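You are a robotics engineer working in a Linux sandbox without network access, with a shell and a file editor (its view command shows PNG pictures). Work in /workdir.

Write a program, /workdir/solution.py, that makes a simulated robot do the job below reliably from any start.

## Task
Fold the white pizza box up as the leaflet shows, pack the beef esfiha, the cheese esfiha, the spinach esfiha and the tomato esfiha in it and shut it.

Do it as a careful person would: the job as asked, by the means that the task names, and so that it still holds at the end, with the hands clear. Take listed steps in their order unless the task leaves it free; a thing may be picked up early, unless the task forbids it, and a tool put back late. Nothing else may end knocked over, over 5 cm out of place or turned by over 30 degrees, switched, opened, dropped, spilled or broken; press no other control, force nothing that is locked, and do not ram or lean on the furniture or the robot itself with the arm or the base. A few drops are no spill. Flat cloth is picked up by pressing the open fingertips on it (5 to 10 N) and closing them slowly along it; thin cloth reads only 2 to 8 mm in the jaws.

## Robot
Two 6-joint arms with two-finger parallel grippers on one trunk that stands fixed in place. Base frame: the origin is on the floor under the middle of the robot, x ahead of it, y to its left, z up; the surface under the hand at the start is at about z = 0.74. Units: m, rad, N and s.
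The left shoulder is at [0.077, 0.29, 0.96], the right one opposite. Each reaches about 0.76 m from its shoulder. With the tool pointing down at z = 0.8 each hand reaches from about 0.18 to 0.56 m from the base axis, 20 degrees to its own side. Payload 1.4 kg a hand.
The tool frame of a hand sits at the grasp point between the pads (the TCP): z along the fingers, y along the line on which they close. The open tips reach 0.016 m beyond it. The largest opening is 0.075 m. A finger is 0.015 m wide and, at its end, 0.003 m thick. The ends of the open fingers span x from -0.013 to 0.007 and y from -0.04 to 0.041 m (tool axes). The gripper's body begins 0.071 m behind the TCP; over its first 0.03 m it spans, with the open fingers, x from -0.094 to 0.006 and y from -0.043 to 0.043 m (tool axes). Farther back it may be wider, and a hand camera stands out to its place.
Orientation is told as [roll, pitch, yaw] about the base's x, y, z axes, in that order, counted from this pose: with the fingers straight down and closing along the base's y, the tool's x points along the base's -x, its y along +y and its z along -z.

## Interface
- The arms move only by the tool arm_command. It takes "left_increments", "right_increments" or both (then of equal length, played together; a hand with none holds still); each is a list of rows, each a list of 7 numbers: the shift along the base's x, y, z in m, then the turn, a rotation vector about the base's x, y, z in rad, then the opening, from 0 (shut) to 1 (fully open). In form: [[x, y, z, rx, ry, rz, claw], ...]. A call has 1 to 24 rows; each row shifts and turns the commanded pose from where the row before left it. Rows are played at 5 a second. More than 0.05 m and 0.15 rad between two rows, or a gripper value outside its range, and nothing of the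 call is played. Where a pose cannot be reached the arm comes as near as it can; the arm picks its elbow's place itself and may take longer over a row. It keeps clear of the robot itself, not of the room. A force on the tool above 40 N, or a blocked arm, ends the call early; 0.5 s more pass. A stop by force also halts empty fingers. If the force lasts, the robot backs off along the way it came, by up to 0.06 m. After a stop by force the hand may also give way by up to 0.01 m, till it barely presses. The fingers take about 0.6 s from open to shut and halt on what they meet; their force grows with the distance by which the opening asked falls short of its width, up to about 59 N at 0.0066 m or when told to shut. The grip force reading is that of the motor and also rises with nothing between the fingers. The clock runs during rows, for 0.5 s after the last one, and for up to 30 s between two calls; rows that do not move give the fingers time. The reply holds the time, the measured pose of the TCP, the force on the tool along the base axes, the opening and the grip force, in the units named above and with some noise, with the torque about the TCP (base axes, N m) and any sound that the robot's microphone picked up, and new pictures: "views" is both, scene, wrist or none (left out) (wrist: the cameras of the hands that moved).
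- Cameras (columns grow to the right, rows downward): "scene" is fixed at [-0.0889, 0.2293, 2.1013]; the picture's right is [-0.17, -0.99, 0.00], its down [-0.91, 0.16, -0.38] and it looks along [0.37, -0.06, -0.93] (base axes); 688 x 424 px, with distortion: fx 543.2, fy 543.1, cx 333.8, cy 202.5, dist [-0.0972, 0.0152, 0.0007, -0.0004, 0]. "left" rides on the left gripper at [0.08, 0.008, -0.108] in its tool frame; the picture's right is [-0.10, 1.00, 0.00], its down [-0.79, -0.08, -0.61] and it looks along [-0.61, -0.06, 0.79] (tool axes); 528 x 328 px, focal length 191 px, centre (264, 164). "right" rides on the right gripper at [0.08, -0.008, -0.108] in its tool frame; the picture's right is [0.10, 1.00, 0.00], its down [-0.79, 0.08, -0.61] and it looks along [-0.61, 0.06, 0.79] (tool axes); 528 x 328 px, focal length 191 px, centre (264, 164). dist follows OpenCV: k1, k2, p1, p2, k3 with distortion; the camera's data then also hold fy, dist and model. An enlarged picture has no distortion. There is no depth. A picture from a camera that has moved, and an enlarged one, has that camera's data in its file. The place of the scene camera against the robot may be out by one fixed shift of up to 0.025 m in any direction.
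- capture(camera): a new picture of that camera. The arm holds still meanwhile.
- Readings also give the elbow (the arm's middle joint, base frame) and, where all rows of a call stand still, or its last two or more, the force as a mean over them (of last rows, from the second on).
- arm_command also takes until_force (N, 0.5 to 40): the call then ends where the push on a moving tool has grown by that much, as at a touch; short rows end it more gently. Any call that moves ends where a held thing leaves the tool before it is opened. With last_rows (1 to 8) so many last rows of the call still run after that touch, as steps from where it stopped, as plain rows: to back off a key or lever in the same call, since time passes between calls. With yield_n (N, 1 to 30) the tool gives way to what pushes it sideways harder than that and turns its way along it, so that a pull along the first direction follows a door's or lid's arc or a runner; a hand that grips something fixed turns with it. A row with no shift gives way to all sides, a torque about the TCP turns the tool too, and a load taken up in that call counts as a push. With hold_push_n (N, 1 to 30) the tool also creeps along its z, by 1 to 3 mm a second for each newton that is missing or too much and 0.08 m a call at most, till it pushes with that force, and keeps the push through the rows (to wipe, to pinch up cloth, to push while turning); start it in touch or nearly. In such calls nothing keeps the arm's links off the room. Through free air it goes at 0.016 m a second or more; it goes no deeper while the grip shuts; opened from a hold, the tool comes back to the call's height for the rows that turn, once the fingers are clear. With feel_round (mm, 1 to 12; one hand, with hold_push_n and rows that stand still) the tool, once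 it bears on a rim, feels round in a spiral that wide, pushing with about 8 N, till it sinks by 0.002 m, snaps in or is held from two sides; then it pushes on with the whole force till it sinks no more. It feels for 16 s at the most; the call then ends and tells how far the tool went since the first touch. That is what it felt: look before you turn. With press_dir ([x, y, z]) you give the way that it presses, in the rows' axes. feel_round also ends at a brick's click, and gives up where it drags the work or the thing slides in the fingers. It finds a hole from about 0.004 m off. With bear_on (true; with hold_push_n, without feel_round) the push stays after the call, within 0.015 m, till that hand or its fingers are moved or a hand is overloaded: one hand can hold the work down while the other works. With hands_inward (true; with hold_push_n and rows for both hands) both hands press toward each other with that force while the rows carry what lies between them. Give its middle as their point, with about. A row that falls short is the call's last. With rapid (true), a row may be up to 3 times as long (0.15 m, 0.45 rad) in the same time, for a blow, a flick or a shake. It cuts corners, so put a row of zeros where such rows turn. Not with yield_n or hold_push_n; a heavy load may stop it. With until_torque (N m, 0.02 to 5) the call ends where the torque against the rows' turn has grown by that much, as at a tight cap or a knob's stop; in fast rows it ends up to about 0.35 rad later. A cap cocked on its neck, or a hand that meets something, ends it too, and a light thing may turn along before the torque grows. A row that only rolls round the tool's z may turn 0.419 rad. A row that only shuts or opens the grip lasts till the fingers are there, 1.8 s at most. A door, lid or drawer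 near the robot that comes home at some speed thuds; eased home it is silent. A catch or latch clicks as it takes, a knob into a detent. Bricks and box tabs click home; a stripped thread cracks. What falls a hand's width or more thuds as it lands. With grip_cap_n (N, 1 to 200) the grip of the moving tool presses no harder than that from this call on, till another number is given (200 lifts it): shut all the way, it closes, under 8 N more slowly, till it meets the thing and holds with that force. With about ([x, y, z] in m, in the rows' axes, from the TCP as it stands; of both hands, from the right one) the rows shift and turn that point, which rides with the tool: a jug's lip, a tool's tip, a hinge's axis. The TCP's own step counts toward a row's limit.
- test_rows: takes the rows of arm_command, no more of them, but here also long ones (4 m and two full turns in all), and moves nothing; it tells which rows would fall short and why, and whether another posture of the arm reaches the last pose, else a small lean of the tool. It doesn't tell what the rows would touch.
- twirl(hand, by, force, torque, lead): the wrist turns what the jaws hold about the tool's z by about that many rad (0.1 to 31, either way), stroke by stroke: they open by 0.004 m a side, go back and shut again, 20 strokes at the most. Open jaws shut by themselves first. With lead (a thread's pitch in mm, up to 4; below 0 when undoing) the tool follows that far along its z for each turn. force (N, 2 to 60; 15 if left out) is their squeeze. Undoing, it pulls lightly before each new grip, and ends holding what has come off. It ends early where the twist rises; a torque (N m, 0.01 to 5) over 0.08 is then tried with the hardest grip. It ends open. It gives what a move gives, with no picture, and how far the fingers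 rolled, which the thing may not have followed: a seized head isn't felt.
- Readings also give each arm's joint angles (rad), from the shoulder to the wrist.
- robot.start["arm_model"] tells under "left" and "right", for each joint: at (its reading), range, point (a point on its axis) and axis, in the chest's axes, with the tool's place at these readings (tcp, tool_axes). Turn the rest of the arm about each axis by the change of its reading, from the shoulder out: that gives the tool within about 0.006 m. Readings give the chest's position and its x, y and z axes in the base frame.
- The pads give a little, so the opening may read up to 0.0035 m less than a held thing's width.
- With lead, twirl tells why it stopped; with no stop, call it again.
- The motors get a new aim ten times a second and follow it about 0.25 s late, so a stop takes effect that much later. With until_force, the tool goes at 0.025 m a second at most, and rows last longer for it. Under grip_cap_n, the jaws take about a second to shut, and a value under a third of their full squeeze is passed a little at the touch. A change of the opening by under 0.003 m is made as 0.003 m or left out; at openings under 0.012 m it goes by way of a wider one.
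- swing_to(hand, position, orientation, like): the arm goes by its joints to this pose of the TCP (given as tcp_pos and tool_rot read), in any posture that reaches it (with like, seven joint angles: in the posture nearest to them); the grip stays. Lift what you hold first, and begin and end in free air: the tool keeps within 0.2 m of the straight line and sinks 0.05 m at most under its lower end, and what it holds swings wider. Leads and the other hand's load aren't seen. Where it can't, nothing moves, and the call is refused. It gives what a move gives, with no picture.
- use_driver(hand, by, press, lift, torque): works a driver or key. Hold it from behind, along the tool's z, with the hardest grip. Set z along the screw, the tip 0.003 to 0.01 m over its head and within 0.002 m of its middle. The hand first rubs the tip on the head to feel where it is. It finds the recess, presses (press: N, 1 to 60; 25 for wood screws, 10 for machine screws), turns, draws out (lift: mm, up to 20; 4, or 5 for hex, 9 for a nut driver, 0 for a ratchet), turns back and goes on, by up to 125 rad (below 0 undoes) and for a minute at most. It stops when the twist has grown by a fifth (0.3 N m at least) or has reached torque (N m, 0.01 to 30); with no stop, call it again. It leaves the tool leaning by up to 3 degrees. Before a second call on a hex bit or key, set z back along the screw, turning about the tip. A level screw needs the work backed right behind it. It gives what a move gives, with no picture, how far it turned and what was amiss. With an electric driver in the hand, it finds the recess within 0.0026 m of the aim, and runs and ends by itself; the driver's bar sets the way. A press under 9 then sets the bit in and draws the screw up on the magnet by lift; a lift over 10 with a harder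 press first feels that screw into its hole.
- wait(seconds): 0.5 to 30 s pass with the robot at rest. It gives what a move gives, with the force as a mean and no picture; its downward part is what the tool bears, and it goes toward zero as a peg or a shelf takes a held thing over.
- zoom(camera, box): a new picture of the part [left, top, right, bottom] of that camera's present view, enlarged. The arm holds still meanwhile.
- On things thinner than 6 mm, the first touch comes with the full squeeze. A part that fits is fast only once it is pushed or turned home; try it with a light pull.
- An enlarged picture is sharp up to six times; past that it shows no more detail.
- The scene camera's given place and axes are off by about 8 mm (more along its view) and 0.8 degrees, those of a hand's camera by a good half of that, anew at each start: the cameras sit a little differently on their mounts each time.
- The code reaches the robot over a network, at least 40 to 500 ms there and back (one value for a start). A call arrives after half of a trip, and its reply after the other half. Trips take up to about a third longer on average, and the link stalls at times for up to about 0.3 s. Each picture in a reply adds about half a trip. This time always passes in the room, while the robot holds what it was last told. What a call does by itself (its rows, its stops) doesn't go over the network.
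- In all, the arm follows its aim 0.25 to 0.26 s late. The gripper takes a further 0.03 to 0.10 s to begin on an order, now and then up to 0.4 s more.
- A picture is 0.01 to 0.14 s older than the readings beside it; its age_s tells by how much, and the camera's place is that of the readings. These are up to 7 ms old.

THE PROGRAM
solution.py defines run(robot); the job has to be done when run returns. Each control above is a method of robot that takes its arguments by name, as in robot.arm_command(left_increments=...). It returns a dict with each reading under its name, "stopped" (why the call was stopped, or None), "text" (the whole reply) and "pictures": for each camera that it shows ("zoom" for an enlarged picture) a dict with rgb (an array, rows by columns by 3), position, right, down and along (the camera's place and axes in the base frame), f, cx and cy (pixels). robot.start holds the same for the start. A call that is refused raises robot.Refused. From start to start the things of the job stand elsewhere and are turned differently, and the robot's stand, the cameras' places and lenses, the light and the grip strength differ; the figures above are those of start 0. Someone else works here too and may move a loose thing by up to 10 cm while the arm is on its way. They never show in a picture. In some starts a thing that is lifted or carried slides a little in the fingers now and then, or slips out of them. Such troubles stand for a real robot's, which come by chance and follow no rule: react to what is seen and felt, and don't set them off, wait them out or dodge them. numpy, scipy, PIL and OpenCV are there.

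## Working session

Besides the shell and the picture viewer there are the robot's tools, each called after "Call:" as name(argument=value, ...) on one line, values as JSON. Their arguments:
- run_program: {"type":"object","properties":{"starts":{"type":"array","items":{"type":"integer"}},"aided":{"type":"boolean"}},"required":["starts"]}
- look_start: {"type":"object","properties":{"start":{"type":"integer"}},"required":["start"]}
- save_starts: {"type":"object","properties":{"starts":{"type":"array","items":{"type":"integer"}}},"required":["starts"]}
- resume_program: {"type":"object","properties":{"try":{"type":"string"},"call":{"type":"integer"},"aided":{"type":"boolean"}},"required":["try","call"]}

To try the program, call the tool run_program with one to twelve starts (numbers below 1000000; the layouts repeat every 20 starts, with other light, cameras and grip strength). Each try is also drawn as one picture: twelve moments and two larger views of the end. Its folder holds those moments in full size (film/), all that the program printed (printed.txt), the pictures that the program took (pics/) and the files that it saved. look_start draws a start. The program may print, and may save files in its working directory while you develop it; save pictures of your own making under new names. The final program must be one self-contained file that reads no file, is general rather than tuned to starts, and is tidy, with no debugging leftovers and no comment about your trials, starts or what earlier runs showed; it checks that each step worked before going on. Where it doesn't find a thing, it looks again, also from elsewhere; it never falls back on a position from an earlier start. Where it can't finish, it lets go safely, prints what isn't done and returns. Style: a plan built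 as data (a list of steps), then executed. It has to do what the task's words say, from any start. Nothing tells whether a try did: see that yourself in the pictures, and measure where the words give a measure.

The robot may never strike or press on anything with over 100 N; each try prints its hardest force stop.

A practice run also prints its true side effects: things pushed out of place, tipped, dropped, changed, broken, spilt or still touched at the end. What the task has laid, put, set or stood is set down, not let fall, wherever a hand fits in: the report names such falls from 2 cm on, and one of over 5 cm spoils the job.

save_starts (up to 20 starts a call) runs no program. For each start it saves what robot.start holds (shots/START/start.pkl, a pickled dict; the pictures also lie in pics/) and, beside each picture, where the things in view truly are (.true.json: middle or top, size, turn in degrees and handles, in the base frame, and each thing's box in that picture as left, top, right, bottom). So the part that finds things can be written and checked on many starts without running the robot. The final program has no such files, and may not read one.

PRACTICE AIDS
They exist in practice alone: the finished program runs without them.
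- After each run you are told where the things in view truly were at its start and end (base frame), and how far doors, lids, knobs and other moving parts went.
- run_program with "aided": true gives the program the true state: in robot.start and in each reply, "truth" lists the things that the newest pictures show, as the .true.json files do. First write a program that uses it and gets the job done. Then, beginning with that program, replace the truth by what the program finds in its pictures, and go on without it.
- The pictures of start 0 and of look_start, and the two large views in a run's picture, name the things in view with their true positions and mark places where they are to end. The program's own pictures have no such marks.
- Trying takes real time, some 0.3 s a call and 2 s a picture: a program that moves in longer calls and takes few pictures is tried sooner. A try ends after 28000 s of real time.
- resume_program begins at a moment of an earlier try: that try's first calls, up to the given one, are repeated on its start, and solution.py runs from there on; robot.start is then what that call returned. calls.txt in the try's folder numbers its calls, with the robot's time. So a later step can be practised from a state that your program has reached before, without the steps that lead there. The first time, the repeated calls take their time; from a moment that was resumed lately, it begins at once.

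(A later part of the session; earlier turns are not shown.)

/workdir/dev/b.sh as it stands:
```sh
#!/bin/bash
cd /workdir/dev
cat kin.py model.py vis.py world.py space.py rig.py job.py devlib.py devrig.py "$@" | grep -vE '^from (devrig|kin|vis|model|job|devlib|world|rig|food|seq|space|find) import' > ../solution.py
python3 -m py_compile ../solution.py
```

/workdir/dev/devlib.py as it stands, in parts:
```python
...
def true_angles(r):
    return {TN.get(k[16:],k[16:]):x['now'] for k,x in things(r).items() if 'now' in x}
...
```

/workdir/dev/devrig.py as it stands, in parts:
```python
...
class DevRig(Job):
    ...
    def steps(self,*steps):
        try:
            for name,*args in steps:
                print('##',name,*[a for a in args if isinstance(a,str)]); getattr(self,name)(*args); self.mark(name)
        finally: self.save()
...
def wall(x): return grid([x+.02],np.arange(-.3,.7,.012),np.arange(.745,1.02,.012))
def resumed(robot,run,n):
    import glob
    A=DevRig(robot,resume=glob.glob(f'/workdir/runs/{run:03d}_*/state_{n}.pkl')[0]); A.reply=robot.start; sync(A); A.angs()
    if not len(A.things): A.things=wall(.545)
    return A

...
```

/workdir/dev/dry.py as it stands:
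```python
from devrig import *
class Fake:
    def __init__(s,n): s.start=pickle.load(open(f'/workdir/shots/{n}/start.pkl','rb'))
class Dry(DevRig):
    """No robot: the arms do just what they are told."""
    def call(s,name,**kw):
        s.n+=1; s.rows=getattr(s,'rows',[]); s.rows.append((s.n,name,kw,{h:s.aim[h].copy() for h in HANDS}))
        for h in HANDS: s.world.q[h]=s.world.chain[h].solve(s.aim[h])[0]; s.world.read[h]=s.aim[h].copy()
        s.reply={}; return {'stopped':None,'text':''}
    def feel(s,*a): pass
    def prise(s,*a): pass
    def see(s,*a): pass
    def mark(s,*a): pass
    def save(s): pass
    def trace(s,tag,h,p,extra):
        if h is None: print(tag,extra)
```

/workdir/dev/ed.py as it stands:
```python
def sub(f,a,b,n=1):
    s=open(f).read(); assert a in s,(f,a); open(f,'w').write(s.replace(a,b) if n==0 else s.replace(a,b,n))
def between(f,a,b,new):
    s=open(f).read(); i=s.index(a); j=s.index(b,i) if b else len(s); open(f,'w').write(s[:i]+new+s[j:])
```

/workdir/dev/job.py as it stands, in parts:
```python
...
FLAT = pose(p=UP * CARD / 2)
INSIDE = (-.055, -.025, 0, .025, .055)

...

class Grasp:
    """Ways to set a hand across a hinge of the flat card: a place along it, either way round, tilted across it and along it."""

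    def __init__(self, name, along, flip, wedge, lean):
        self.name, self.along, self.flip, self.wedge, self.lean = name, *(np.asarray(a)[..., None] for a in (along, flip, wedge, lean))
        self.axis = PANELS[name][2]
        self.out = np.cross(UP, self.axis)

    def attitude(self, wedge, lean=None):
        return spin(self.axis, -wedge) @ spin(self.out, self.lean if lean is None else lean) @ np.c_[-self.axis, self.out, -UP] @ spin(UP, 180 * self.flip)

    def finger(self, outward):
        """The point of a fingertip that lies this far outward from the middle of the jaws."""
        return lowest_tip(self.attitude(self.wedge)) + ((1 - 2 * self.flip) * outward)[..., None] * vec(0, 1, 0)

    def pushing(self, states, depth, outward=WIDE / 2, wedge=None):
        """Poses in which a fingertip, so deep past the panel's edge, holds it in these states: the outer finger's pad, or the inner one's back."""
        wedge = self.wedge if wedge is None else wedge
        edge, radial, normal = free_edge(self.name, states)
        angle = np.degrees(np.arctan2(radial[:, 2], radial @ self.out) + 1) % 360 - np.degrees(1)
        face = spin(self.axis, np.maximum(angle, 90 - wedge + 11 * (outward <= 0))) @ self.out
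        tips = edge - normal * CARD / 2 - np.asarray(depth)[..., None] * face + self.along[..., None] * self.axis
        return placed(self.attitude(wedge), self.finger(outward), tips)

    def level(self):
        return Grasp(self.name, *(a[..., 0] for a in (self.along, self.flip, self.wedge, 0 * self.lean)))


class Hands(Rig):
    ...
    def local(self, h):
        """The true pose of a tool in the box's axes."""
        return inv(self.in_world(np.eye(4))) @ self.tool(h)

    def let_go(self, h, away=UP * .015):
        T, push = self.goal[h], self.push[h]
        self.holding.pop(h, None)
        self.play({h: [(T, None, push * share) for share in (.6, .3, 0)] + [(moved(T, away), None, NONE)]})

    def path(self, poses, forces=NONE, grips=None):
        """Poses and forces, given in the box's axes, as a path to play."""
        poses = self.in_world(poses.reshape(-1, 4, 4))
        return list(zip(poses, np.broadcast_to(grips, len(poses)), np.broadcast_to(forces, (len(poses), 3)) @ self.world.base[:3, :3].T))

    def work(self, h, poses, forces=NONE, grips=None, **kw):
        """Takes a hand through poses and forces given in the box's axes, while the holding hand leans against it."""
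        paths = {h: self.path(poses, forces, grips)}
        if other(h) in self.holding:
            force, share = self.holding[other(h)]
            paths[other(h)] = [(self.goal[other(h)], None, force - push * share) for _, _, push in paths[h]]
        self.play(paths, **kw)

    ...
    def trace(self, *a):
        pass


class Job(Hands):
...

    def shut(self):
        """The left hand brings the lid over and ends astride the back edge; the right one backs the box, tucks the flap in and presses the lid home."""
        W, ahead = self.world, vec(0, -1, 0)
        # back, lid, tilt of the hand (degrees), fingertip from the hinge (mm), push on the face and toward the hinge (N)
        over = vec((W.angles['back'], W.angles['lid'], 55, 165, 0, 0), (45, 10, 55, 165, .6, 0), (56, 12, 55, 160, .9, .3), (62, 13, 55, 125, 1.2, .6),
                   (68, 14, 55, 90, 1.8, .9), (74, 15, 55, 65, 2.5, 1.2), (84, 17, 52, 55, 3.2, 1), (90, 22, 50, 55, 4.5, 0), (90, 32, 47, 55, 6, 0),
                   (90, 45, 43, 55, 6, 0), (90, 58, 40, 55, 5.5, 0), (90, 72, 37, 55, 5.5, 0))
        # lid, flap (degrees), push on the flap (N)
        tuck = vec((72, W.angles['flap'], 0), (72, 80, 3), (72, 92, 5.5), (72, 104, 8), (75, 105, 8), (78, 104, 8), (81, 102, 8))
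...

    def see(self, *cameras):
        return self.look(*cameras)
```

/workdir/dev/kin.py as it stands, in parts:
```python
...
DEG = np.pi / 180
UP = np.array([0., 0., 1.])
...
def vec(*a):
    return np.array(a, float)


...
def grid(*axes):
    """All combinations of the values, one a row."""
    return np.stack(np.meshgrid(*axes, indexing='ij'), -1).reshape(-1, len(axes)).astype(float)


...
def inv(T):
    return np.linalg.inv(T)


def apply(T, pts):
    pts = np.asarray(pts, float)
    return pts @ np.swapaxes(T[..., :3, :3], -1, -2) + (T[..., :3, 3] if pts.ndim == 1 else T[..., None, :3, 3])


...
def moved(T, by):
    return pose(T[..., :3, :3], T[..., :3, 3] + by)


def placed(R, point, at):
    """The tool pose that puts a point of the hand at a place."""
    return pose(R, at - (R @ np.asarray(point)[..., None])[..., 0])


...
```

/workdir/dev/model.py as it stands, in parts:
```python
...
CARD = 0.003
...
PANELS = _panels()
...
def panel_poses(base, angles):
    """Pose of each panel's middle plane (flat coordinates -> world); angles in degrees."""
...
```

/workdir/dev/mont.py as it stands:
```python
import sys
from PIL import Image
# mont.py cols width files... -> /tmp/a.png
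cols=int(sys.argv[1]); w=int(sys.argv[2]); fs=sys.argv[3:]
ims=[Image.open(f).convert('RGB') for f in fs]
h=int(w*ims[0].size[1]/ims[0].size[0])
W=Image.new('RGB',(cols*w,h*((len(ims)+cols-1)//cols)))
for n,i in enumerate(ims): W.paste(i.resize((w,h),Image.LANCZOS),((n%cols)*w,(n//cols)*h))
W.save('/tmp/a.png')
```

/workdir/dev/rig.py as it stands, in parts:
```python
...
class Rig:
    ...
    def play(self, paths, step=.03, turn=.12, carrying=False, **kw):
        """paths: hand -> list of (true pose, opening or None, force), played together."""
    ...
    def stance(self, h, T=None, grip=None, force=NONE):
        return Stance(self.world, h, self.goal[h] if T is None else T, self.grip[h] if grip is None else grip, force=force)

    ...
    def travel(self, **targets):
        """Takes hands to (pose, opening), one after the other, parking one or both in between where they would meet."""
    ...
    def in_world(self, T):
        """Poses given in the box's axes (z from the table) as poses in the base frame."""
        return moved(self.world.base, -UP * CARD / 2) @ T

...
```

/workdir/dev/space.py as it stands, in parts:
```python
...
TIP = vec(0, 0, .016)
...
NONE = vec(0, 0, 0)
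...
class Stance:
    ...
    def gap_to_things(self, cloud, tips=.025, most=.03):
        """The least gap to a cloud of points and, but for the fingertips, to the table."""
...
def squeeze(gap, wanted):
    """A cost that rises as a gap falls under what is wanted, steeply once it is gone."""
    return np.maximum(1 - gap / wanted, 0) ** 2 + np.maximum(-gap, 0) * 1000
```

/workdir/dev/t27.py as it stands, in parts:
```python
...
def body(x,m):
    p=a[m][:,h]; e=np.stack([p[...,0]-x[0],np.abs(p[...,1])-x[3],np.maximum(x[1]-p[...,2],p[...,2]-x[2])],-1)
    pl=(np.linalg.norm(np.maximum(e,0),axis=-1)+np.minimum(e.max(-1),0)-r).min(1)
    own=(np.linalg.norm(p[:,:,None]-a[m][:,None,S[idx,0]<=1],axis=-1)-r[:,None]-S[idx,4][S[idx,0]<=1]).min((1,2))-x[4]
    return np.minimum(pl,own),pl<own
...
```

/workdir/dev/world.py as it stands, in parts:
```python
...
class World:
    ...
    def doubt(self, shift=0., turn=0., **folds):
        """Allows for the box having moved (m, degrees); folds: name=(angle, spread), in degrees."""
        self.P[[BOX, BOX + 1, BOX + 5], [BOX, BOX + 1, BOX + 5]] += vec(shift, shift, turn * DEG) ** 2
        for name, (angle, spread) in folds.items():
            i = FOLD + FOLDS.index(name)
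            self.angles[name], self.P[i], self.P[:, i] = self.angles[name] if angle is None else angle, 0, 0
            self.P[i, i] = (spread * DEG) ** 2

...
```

```bash
cd /workdir/dev; python3 - <<'E'
from ed import *
between('job.py','    def shut(self):','    def see(self, *cameras):','''    def pointing(self, h, hinge, tips, tilts, grip, outward):
        """Poses that bring a fingertip to these places, the hand pointing inward across a hinge and leaning as suits the arm."""
        g = grid((0, 1), (-30, -20, -10, 0, 10, 20, 30))
        grasp = Grasp(hinge, 0 * g[:, 0], g[:, 0], 45 + 0 * g[:, 0], g[:, 1])
        poses = placed(grasp.attitude(tilts + 0 * g[:, :1]), grasp.finger(vec(outward)), tips)
        S = self.stance(h, self.in_world(np.concatenate([moved(poses[:, :1], grasp.out * .05), poses], 1)), grip)
        cost = (g[:, 1] / 30) ** 2 + squeeze(S.reach.min(1), .02) + squeeze(S.body.min(1), .02) + squeeze(S.gap_to_things(cKDTree(self.things), 1).min(1), .02)
        self.trace('plan', None, None, (cost.min(), g[cost.argmin()]))
        return poses[cost.argmin()]

    def lower_lid(self):
        """The left hand brings the lid over and ends astride the back edge, while the right one backs the front wall."""
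        W = self.world
        # back, lid, tilt of the hand (degrees), fingertip from the hinge (mm), push on the face and toward the hinge (N)
        over = vec((W.angles['back'], W.angles['lid'], 55, 165, 0, 0), (45, 10, 55, 165, .6, 0), (56, 12, 55, 160, .9, .3), (62, 13, 55, 125, 1.2, .6),
                   (68, 14, 55, 90, 1.8, .9), (74, 15, 55, 65, 2.5, 1.2), (84, 17, 52, 55, 3.2, 1), (90, 22, 50, 55, 4, 0), (90, 32, 47, 55, 5, 0),
                   (90, 45, 43, 55, 5, 0), (90, 58, 40, 55, 5, 0), (90, 70, 37, 55, 4.5, 0))
        tips, normal, along = outer_face('lid', [dict(back=a, lid=b) for a, b in over[:, :2]], over[:, 3] / 1000)
        left, right = self.pointing('left', 'lid', tips, over[:, 2], .07, -.036), self.pointing('right', 'front', vec((0, -.0985, .028)), vec(45), 0, 0)[0]
        self.travel(right=(self.in_world(moved(right, AHEAD * .025 + UP * .01)), 0), left=(self.in_world(moved(left[0], -AHEAD * .05 - UP * .005)), .07))
        self.see('right')
        self.work('right', moved(right, np.outer((.015, .005, .001), AHEAD)))
        self.holding['right'] = NONE, vec(.8, .8, 0)
        self.work('left', moved(left[0], np.outer((.05, .025), -AHEAD) - UP * .005))
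        self.work('left', left, normal * over[:, 4:5] - along * over[:, 5:6], step=.012)
        self.trace('over', 'left', TIP, np.round((self.local('left') - left[-1])[1:3, 3] * 1000))
        self.let_go('right', W.base[:3, :3] @ AHEAD * .03)
        W.doubt(.003, 1, back=(90, 1), lid=(72, 4))

    def tuck_flap(self):
        """With the left hand astride the back edge, the right one bends the flap in, takes it down past the front wall and presses the lid home."""
        W = self.world
        astride, push = inv(self.in_world(np.eye(4))) @ self.goal['left'], self.push['left'] @ W.base[:3, :3]
        right = self.pointing('right', 'front', vec((0, -.1, .09), (0, -.08, .05)), vec(45), 0, 0)[0]
        tip = inv(right) @ vec(0, -.1, .09, 1)
        self.work('right', moved(right, vec((0, -.04, -.03), (0, -.025, .01))))
        self.see('right')
        lid, flap = W.angles['lid'], W.angles['flap']
        # lid, flap (degrees), push on the flap (N)
        tuck = vec((lid, flap, 0), (lid, 82, 2), (lid, 94, 4), (lid, 106, 6), (lid / 2 + 39, 106, 6), (78, 106, 6), (81, 105, 6), (84, 104, 6))
        tips, normal, _ = outer_face('flap', [dict(back=90, lid=a, flap=b) for a, b in tuck[:, :2]], .028)
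        poses, forces, lag = placed(right[:3, :3], tip[:3], tips), normal * tuck[:, 2:], NONE
        lower = moved(astride, np.outer(tuck[:, 0] - lid, -UP) * .055 * DEG)
        self.work('right', moved(poses[0], AHEAD * .008))
        lag = (moved(poses[0], AHEAD * .008) - self.local('right'))[:3, 3] * UP
        for pose_, force, left in zip(poses, forces, lower):
            self.play({'right': self.path(moved(pose_, lag), force), 'left': self.path(left, push - force * (0, .8, 0))})
            miss = (self.local('right') - pose_)[:3, 3]
            self.trace('tuck', 'right', TIP, (np.round(miss[1:] * 1000), np.round((self.local('left') - left)[1:3, 3] * 1000)))
            lag = np.clip(lag - miss * (0, .7, .7), (0, -.01, -.005), (0, .015, .005))
        fade = vec(.7, .4, 0, 0)[:, None]
        self.play({'right': self.path(moved(poses[-1], lag * fade + np.outer((0, 0, 0, .025), AHEAD + UP * .6)), forces[-1] * fade),
                   'left': self.path(lower[[-1] * 4], push - UP * 3 - forces[-1] * (0, .8, 0) * fade)})
        self.trace('free', 'right', TIP, '')
        home = placed(right[:3, :3], tip[:3], vec(0, -.068, .051))
        self.work('right', moved(home, vec((0, -.04, .045), (0, 0, .04))))
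        self.work('right', moved(home, np.outer((.02, .01, 0, 0, 0), UP)), np.outer((1, 3, 5, 8, 11), -UP))
        self.trace('home', 'right', TIP, '')
        self.let_go('left', W.base[:3, :3] @ vec(0, .02, .04))
        self.trace('home', 'right', TIP, '')
        self.let_go('right', UP * .05)
        self.trace('home', 'right', TIP, '')
        W.doubt(.004, 1.5, back=(89, 3), lid=(88, 5), flap=(90, 4))
        self.see('right')

''')
sub('job.py','''class Grasp:''','''def outer_face(name, states, reach):
    """In each state, in the box's axes: the place on a panel's outer face this far from its hinge, the way in which it folds and the way out along it."""
    _, hinge, axis, _ = PANELS[name]
    T = np.array([panel_poses(FLAT, state)[name] for state in states])
    along = T[:, :3, :3] @ np.cross(UP, axis)
    return apply(T, hinge - UP * CARD / 2) + along * np.reshape(reach, (-1, 1)), T[:, :3, 2], along


class Grasp:''')
sub('job.py','INSIDE = ','AHEAD = vec(0, -1, 0)\nINSIDE = ')
E
cat > e18.py <<'E'
def run(robot):
    A=resumed(robot,61,395); A.mute=('prise','felt')
    A.steps(('lower_lid',),('tuck_flap',))
    robot.wait(seconds=10); A.call('capture',camera='scene'); print(true_angles(A.reply))
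E
cat > t40.py <<'E'
from dry import *
A=Dry(Fake(17),resume='/workdir/runs/061_start17/state_395.pkl')
A.steps(('lower_lid',),('tuck_flap',)); print(A.n)
E
python3 t40.py; ./b.sh e18.py
```

```text
## lower_lid
plan (np.float64(0.6337700299032516), array([  0., -20.]))
plan (np.float64(0.0), array([1., 0.]))
## tuck_flap
plan (np.float64(0.0), array([1., 0.]))
417
```

Call:
resume_program(try="061_start17", call=395, aided=true)

```text
start 17: the program ran to its end; ended at 722 s after 30 calls; force stops 0; side effects: none; picture: runs/063_start17/film.png
truly, at the start (base frame, m): white pizza box middle [0.381, 0.153, 0.741], turned 14.0 degrees; beef esfiha middle [0.253, -0.211, 0.752], turned -97.0 degrees; white pizza box inside top [0.381, 0.155, 0.743], turned 14.0 degrees; cheese esfiha middle [0.327, -0.163, 0.752], turned -27.0 degrees; spinach esfiha middle [0.388, -0.227, 0.752], turned 43.0 degrees; tomato esfiha middle [0.462, -0.179, 0.752], turned 113.0 degrees; esfiha tray middle [0.358, -0.195, 0.744], turned -97.0 degrees; white pizza box left side middle [0.269, 0.125, 0.741], turned to 0.0 degrees (shut 90.0, open 0.0); white pizza box left front ear middle [0.299, 0.006, 0.741], turned to -0.0 degrees (shut 90.0, open 0.0); white pizza box front wall middle [0.41, 0.036, 0.741], turned to -0.0 degrees (shut 90.0, open 0.0); white pizza box wall top middle [0.417, 0.009, 0.741], turned to -0.0 degrees (shut 90.0, open 0.0); white pizza box inner wall middle [0.424, -0.017, 0.741], turned to 0.0 degrees (shut 90.0, open 0.0); white pizza box left back ear middle [0.24, 0.242, 0.741], turned to 0.0 degrees (shut 90.0, open 0.0); white pizza box back wall middle [0.352, 0.27, 0.741], turned to -0.0 degrees (shut 90.0, open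 0.0); white pizza box right side middle [0.494, 0.181, 0.741], turned to 0.0 degrees (shut 90.0, open 0.0); white pizza box right front ear middle [0.523, 0.062, 0.741], turned to -0.0 degrees (shut 90.0, open 0.0)
truly, at the end (base frame, m): white pizza box middle [0.356, 0.11, 0.741], turned 0.0 degrees; beef esfiha middle [0.253, -0.211, 0.752], turned -97.0 degrees; white pizza box inside top [0.356, 0.112, 0.743], turned 0.0 degrees; cheese esfiha middle [0.327, -0.163, 0.752], turned -27.0 degrees; white pizza box back wall middle [0.356, 0.208, 0.766], turned to 87.5 degrees (shut 90.0, open 0.0); white pizza box wall top middle [0.356, 0.017, 0.79], turned to 80.7 degrees (shut 90.0, open 0.0); white pizza box right back ear middle [0.421, 0.204, 0.766], turned to 89.4 degrees (shut 90.0, open 0.0); white pizza box inner wall middle [0.356, 0.02, 0.767], turned to 98.3 degrees (shut 90.0, open 0.0); white pizza box front wall middle [0.356, 0.013, 0.766], turned to 89.5 degrees (shut 90.0, open 0.0); white pizza box lid flap middle [0.356, 0.025, 0.763], turned to 85.2 degrees (shut 90.0, open 0.0); white pizza box left back ear middle [0.291, 0.203, 0.766], turned to 89.7 degrees (shut 90.0, open 0.0); white pizza box lid middle [0.356, 0.117, 0.786], turned to 94.5 degrees (shut 90.0, open 0.0); white pizza box right lid wing middle [0.442, 0.115, 0.767], turned to 92.4 degrees (shut 90.0, open 0.0); white pizza box right side middle [0.448, 0.11, 0.766], turned to 89.8 degrees (shut 90.0, open 0.0); white pizza box left lid wing middle [0.269, 0.115, 0.767], turned to 88.7 degrees (shut 90.0, open 0.0); white pizza box left side middle [0.264, 0.11, 0.766], turned to 89.6 degrees (shut 90.0, open 0.0)
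truly, parts that move: white pizza box left side turns from 90 (shut) to 0 (open) degrees: 0 at the start, 0 to 89.6 on the way, 89.6 at the end; white pizza box left front ear turns from 90 (shut) to 0 (open) degrees: -0 at the start, -0 to 89.6 on the way, 89.6 at the end; white pizza box front wall turns from 90 (shut) to 0 (open) degrees: -0 at the start, -0 to 90.3 on the way, 89.5 at the end; white pizza box wall top turns from 90 (shut) to 0 (open) degrees: -0 at the start, -0 to 80.7 on the way, 80.7 at the end; white pizza box inner wall turns from 90 (shut) to 0 (open) degrees: 0 at the start, 0 to 98.6 on the way, 98.3 at the end; white pizza box left back ear turns from 90 (shut) to 0 (open) degrees: 0 at the start, 0 to 90 on the way, 89.7 at the end; white pizza box back wall turns from 90 (shut) to 0 (open) degrees: -0 at the start, -0 to 90.5 on the way, 87.5 at the end; white pizza box right side turns from 90 (shut) to 0 (open) degrees: 0 at the start, 0 to 89.8 on the way, 89.8 at the end
## lower_lid
plan (np.float64(0.6337700299032516), array([  0., -20.]))
plan (np.float64(0.0), array([1., 0.]))
399 see r 0.76 [-2.   0.5  0.   0.1] 
403 over l [ 5.8 73.4 52.3] F [ 1. -0.  3.] [-1.  2.] back=90 bearF=90 lid=68 bearN=90 [-0.2  0.4]
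== lower_lid @call 404
## tuck_flap
plan (np.float64(0.0), array([1., 0.]))
407 see r 0.74 [-2.4  2.1  0.  -0.2] bearF=90(-4)
409 tuck r [ -0.9 -96.   99.9] F [-5. -2.  1.] (array([-1.,  1.]), array([-2.,  1.])) lid=70 [0.  0.3]
410 tuck r [ -0.1 -89.1  92.9] F [ 0. -3.  3.] (array([-0., -1.]), array([-3.,  0.])) flap=75 [0.  0.3]
411 tuck r [ -0.6 -84.1  91.6] F [-4. -5.  2.] (array([1., 0.]), array([-3., -0.])) flap=86 back=89 lid=74 [-0.2  2. ]
412 tuck r [ -3.2 -77.7  91.8] F [ -5. -11.   4.] (array([2., 2.]), array([-1., -1.])) back=86 lid=81 [0.2 2.4]
413 tuck r [ -3.8 -82.8  76.1] F [ 0. -5.  4.] (array([1., 1.]), array([-1., -0.])) flap=92 [0.2 3.4]
414 tuck r [ -4.1 -84.4  61.6] F [-1. -6.  2.] (array([1., 2.]), array([-1., -0.])) flap=95 lid=85 [0.7 3.5]
415 tuck r [ -4.3 -85.3  50.5] F [ 2. -4. -0.] (array([0., 0.]), array([-2., -0.])) lid=88 wingF=92 [0.7 3.5]
416 tuck r [ -4.5 -83.5  46.8] F [-2. -7.  7.] (array([2., 6.]), array([-2.,  1.])) flap=105 [0.7 3.5]
417 free r [  -1.  -107.1   57.3] F [-1.  1. -3.]  flap=89 inner=98 lid=90 [-0.  -0.3]
419 home r [ -0.6 -72.   47. ] F [-2. -1.  7.]  back=88 flap=85 lid=94 [-0.3  0. ]
420 home r [ -0.8 -71.6  47.2] F [-0. -1.  8.]   [-0.3  0. ]
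421 home r [ -1.5 -69.4 103. ] F [ 1.  1. -2.]   [-0.3  0. ]
423 see r 0.64 [ 1.3  2.1  0.  -0.2] flap=85(+5) lid=94(-6)
== tuck_flap @call 423
{'back': 87.5, 'top': 80.7, 'bearF': 89.4, 'inner': 98.3, 'front': 89.5, 'flap': 85.2, 'bearN': 89.7, 'lid': 94.5, 'wingF': 92.4, 'sideF': 89.8, 'wingN': 88.7}
```

```bash
cd /workdir/dev; ls ../runs/063_start17/film/ | tr '\n' ' ';  python3 mont.py 2 700 ../runs/063_start17/fit_407.jpg ../runs/063_start17/fit_423.jpg ../runs/062_start17/fit_431.jpg $(ls ../runs/063_start17/film/* | tail -n 1)
```

```text
00_670s.png 01_670s.png 02_707s.png 03_707s.png 04_707s.png 05_707s.png 06_722s.png 07_722s.png 08_722s.png 09_722s.png 10_722s.png 11_722s.png 
```

View /tmp/a.png

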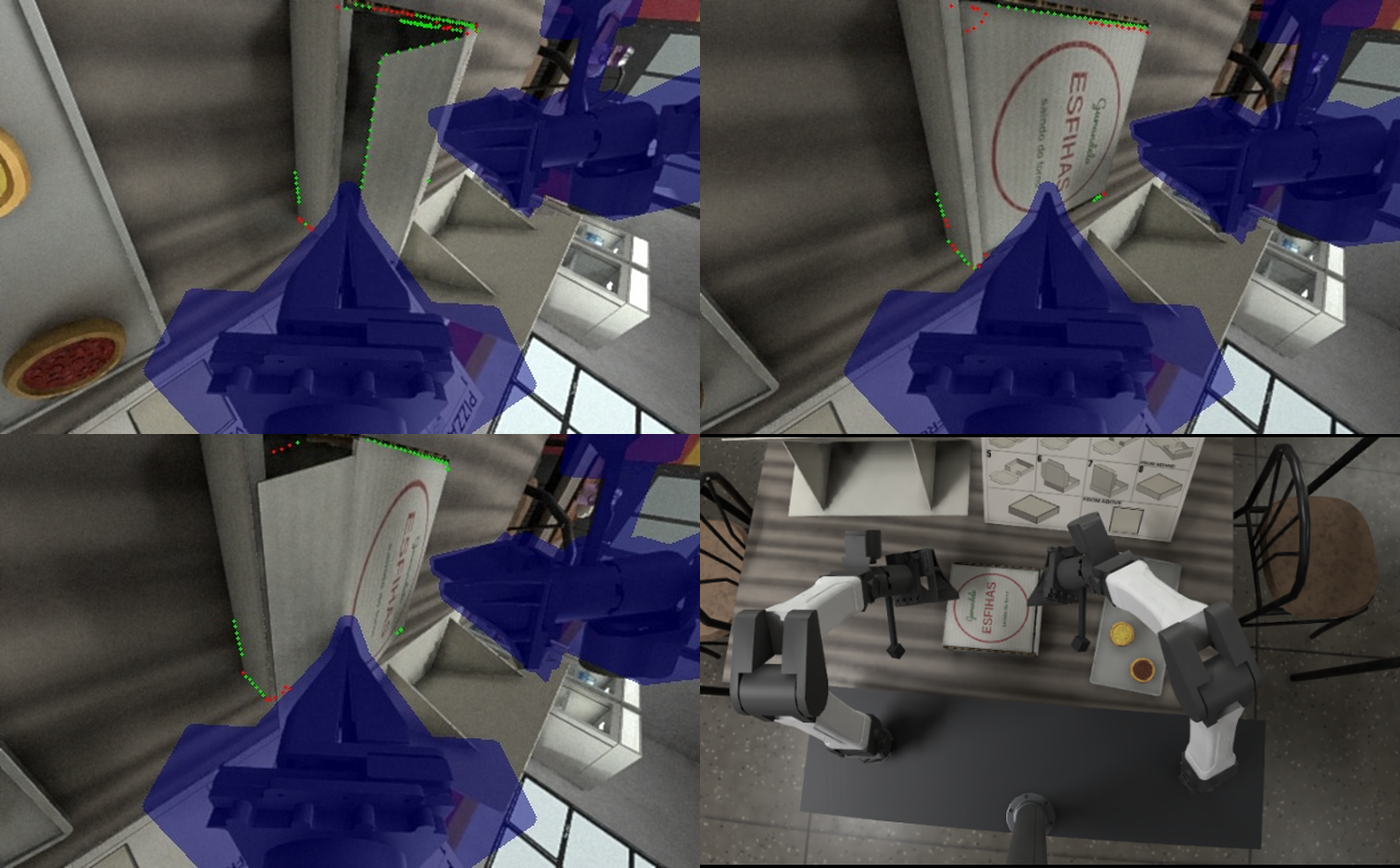

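```bash
cd /workdir/dev; ls; wc -l *.py | tail -50; cat b.sh
```

```text
b.sh
ba.py
ba2.py
build.sh
devlib.py
devrig.py
dry.py
e1.py
e10.py
e11.py
e12.py
e13.py
e14.py
e15.py
e16.py
e17.py
e18.py
e19.py
e2.py
e20.py
e3.py
e4.py
e5.py
e6.py
e7.py
e8.py
e9.py
ed.py
job.py
job_rock.py
job_twistwing.py
kin.py
lg.py
model.py
mont.py
mot.py
rig.py
scan.py
space.py
t1.py
t10.py
t11.py
t12.py
t13.py
t14.py
t15.py
t16.py
t17.py
t18.py
t19.py
t2.py
t20.py
t21.py
t22.py
t23.py
t24.py
t25.py
t26.py
t27.py
t28.py
t29.py
t3.py
t30.py
t31.py
t32.py
t33.py
t34.py
t35.py
t36.py
t37.py
t38.py
t39.py
t4.py
t40.py
t5.py
t6.py
t7.py
t8.py
t9.py
vis.py
world.py
     6 lg.py
    53 model.py
     9 mont.py
    69 mot.py
   154 rig.py
    20 scan.py
   105 space.py
    18 t1.py
    19 t10.py
     9 t11.py
    17 t12.py
    12 t13.py
    10 t14.py
    48 t15.py
    48 t16.py
    11 t17.py
    15 t18.py
    14 t19.py
    19 t2.py
    14 t20.py
    12 t21.py
     7 t22.py
    12 t23.py
    12 t24.py
    15 t25.py
    67 t26.py
    16 t27.py
    44 t28.py
    13 t29.py
    26 t3.py
    22 t30.py
    15 t31.py
    13 t32.py
     3 t33.py
    18 t34.py
    15 t35.py
     6 t36.py
    12 t37.py
    13 t38.py
    10 t39.py
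    17 t4.py
     3 t40.py
    24 t5.py
    38 t6.py
    23 t7.py
    10 t8.py
    33 t9.py
   237 vis.py
   168 world.py
  3337 total
#!/bin/bash
cd /workdir/dev
cat kin.py model.py vis.py world.py space.py rig.py job.py devlib.py devrig.py "$@" | grep -vE '^from (devrig|kin|vis|model|job|devlib|world|rig|food|seq|space|find) import' > ../solution.py
python3 -m py_compile ../solution.py
```

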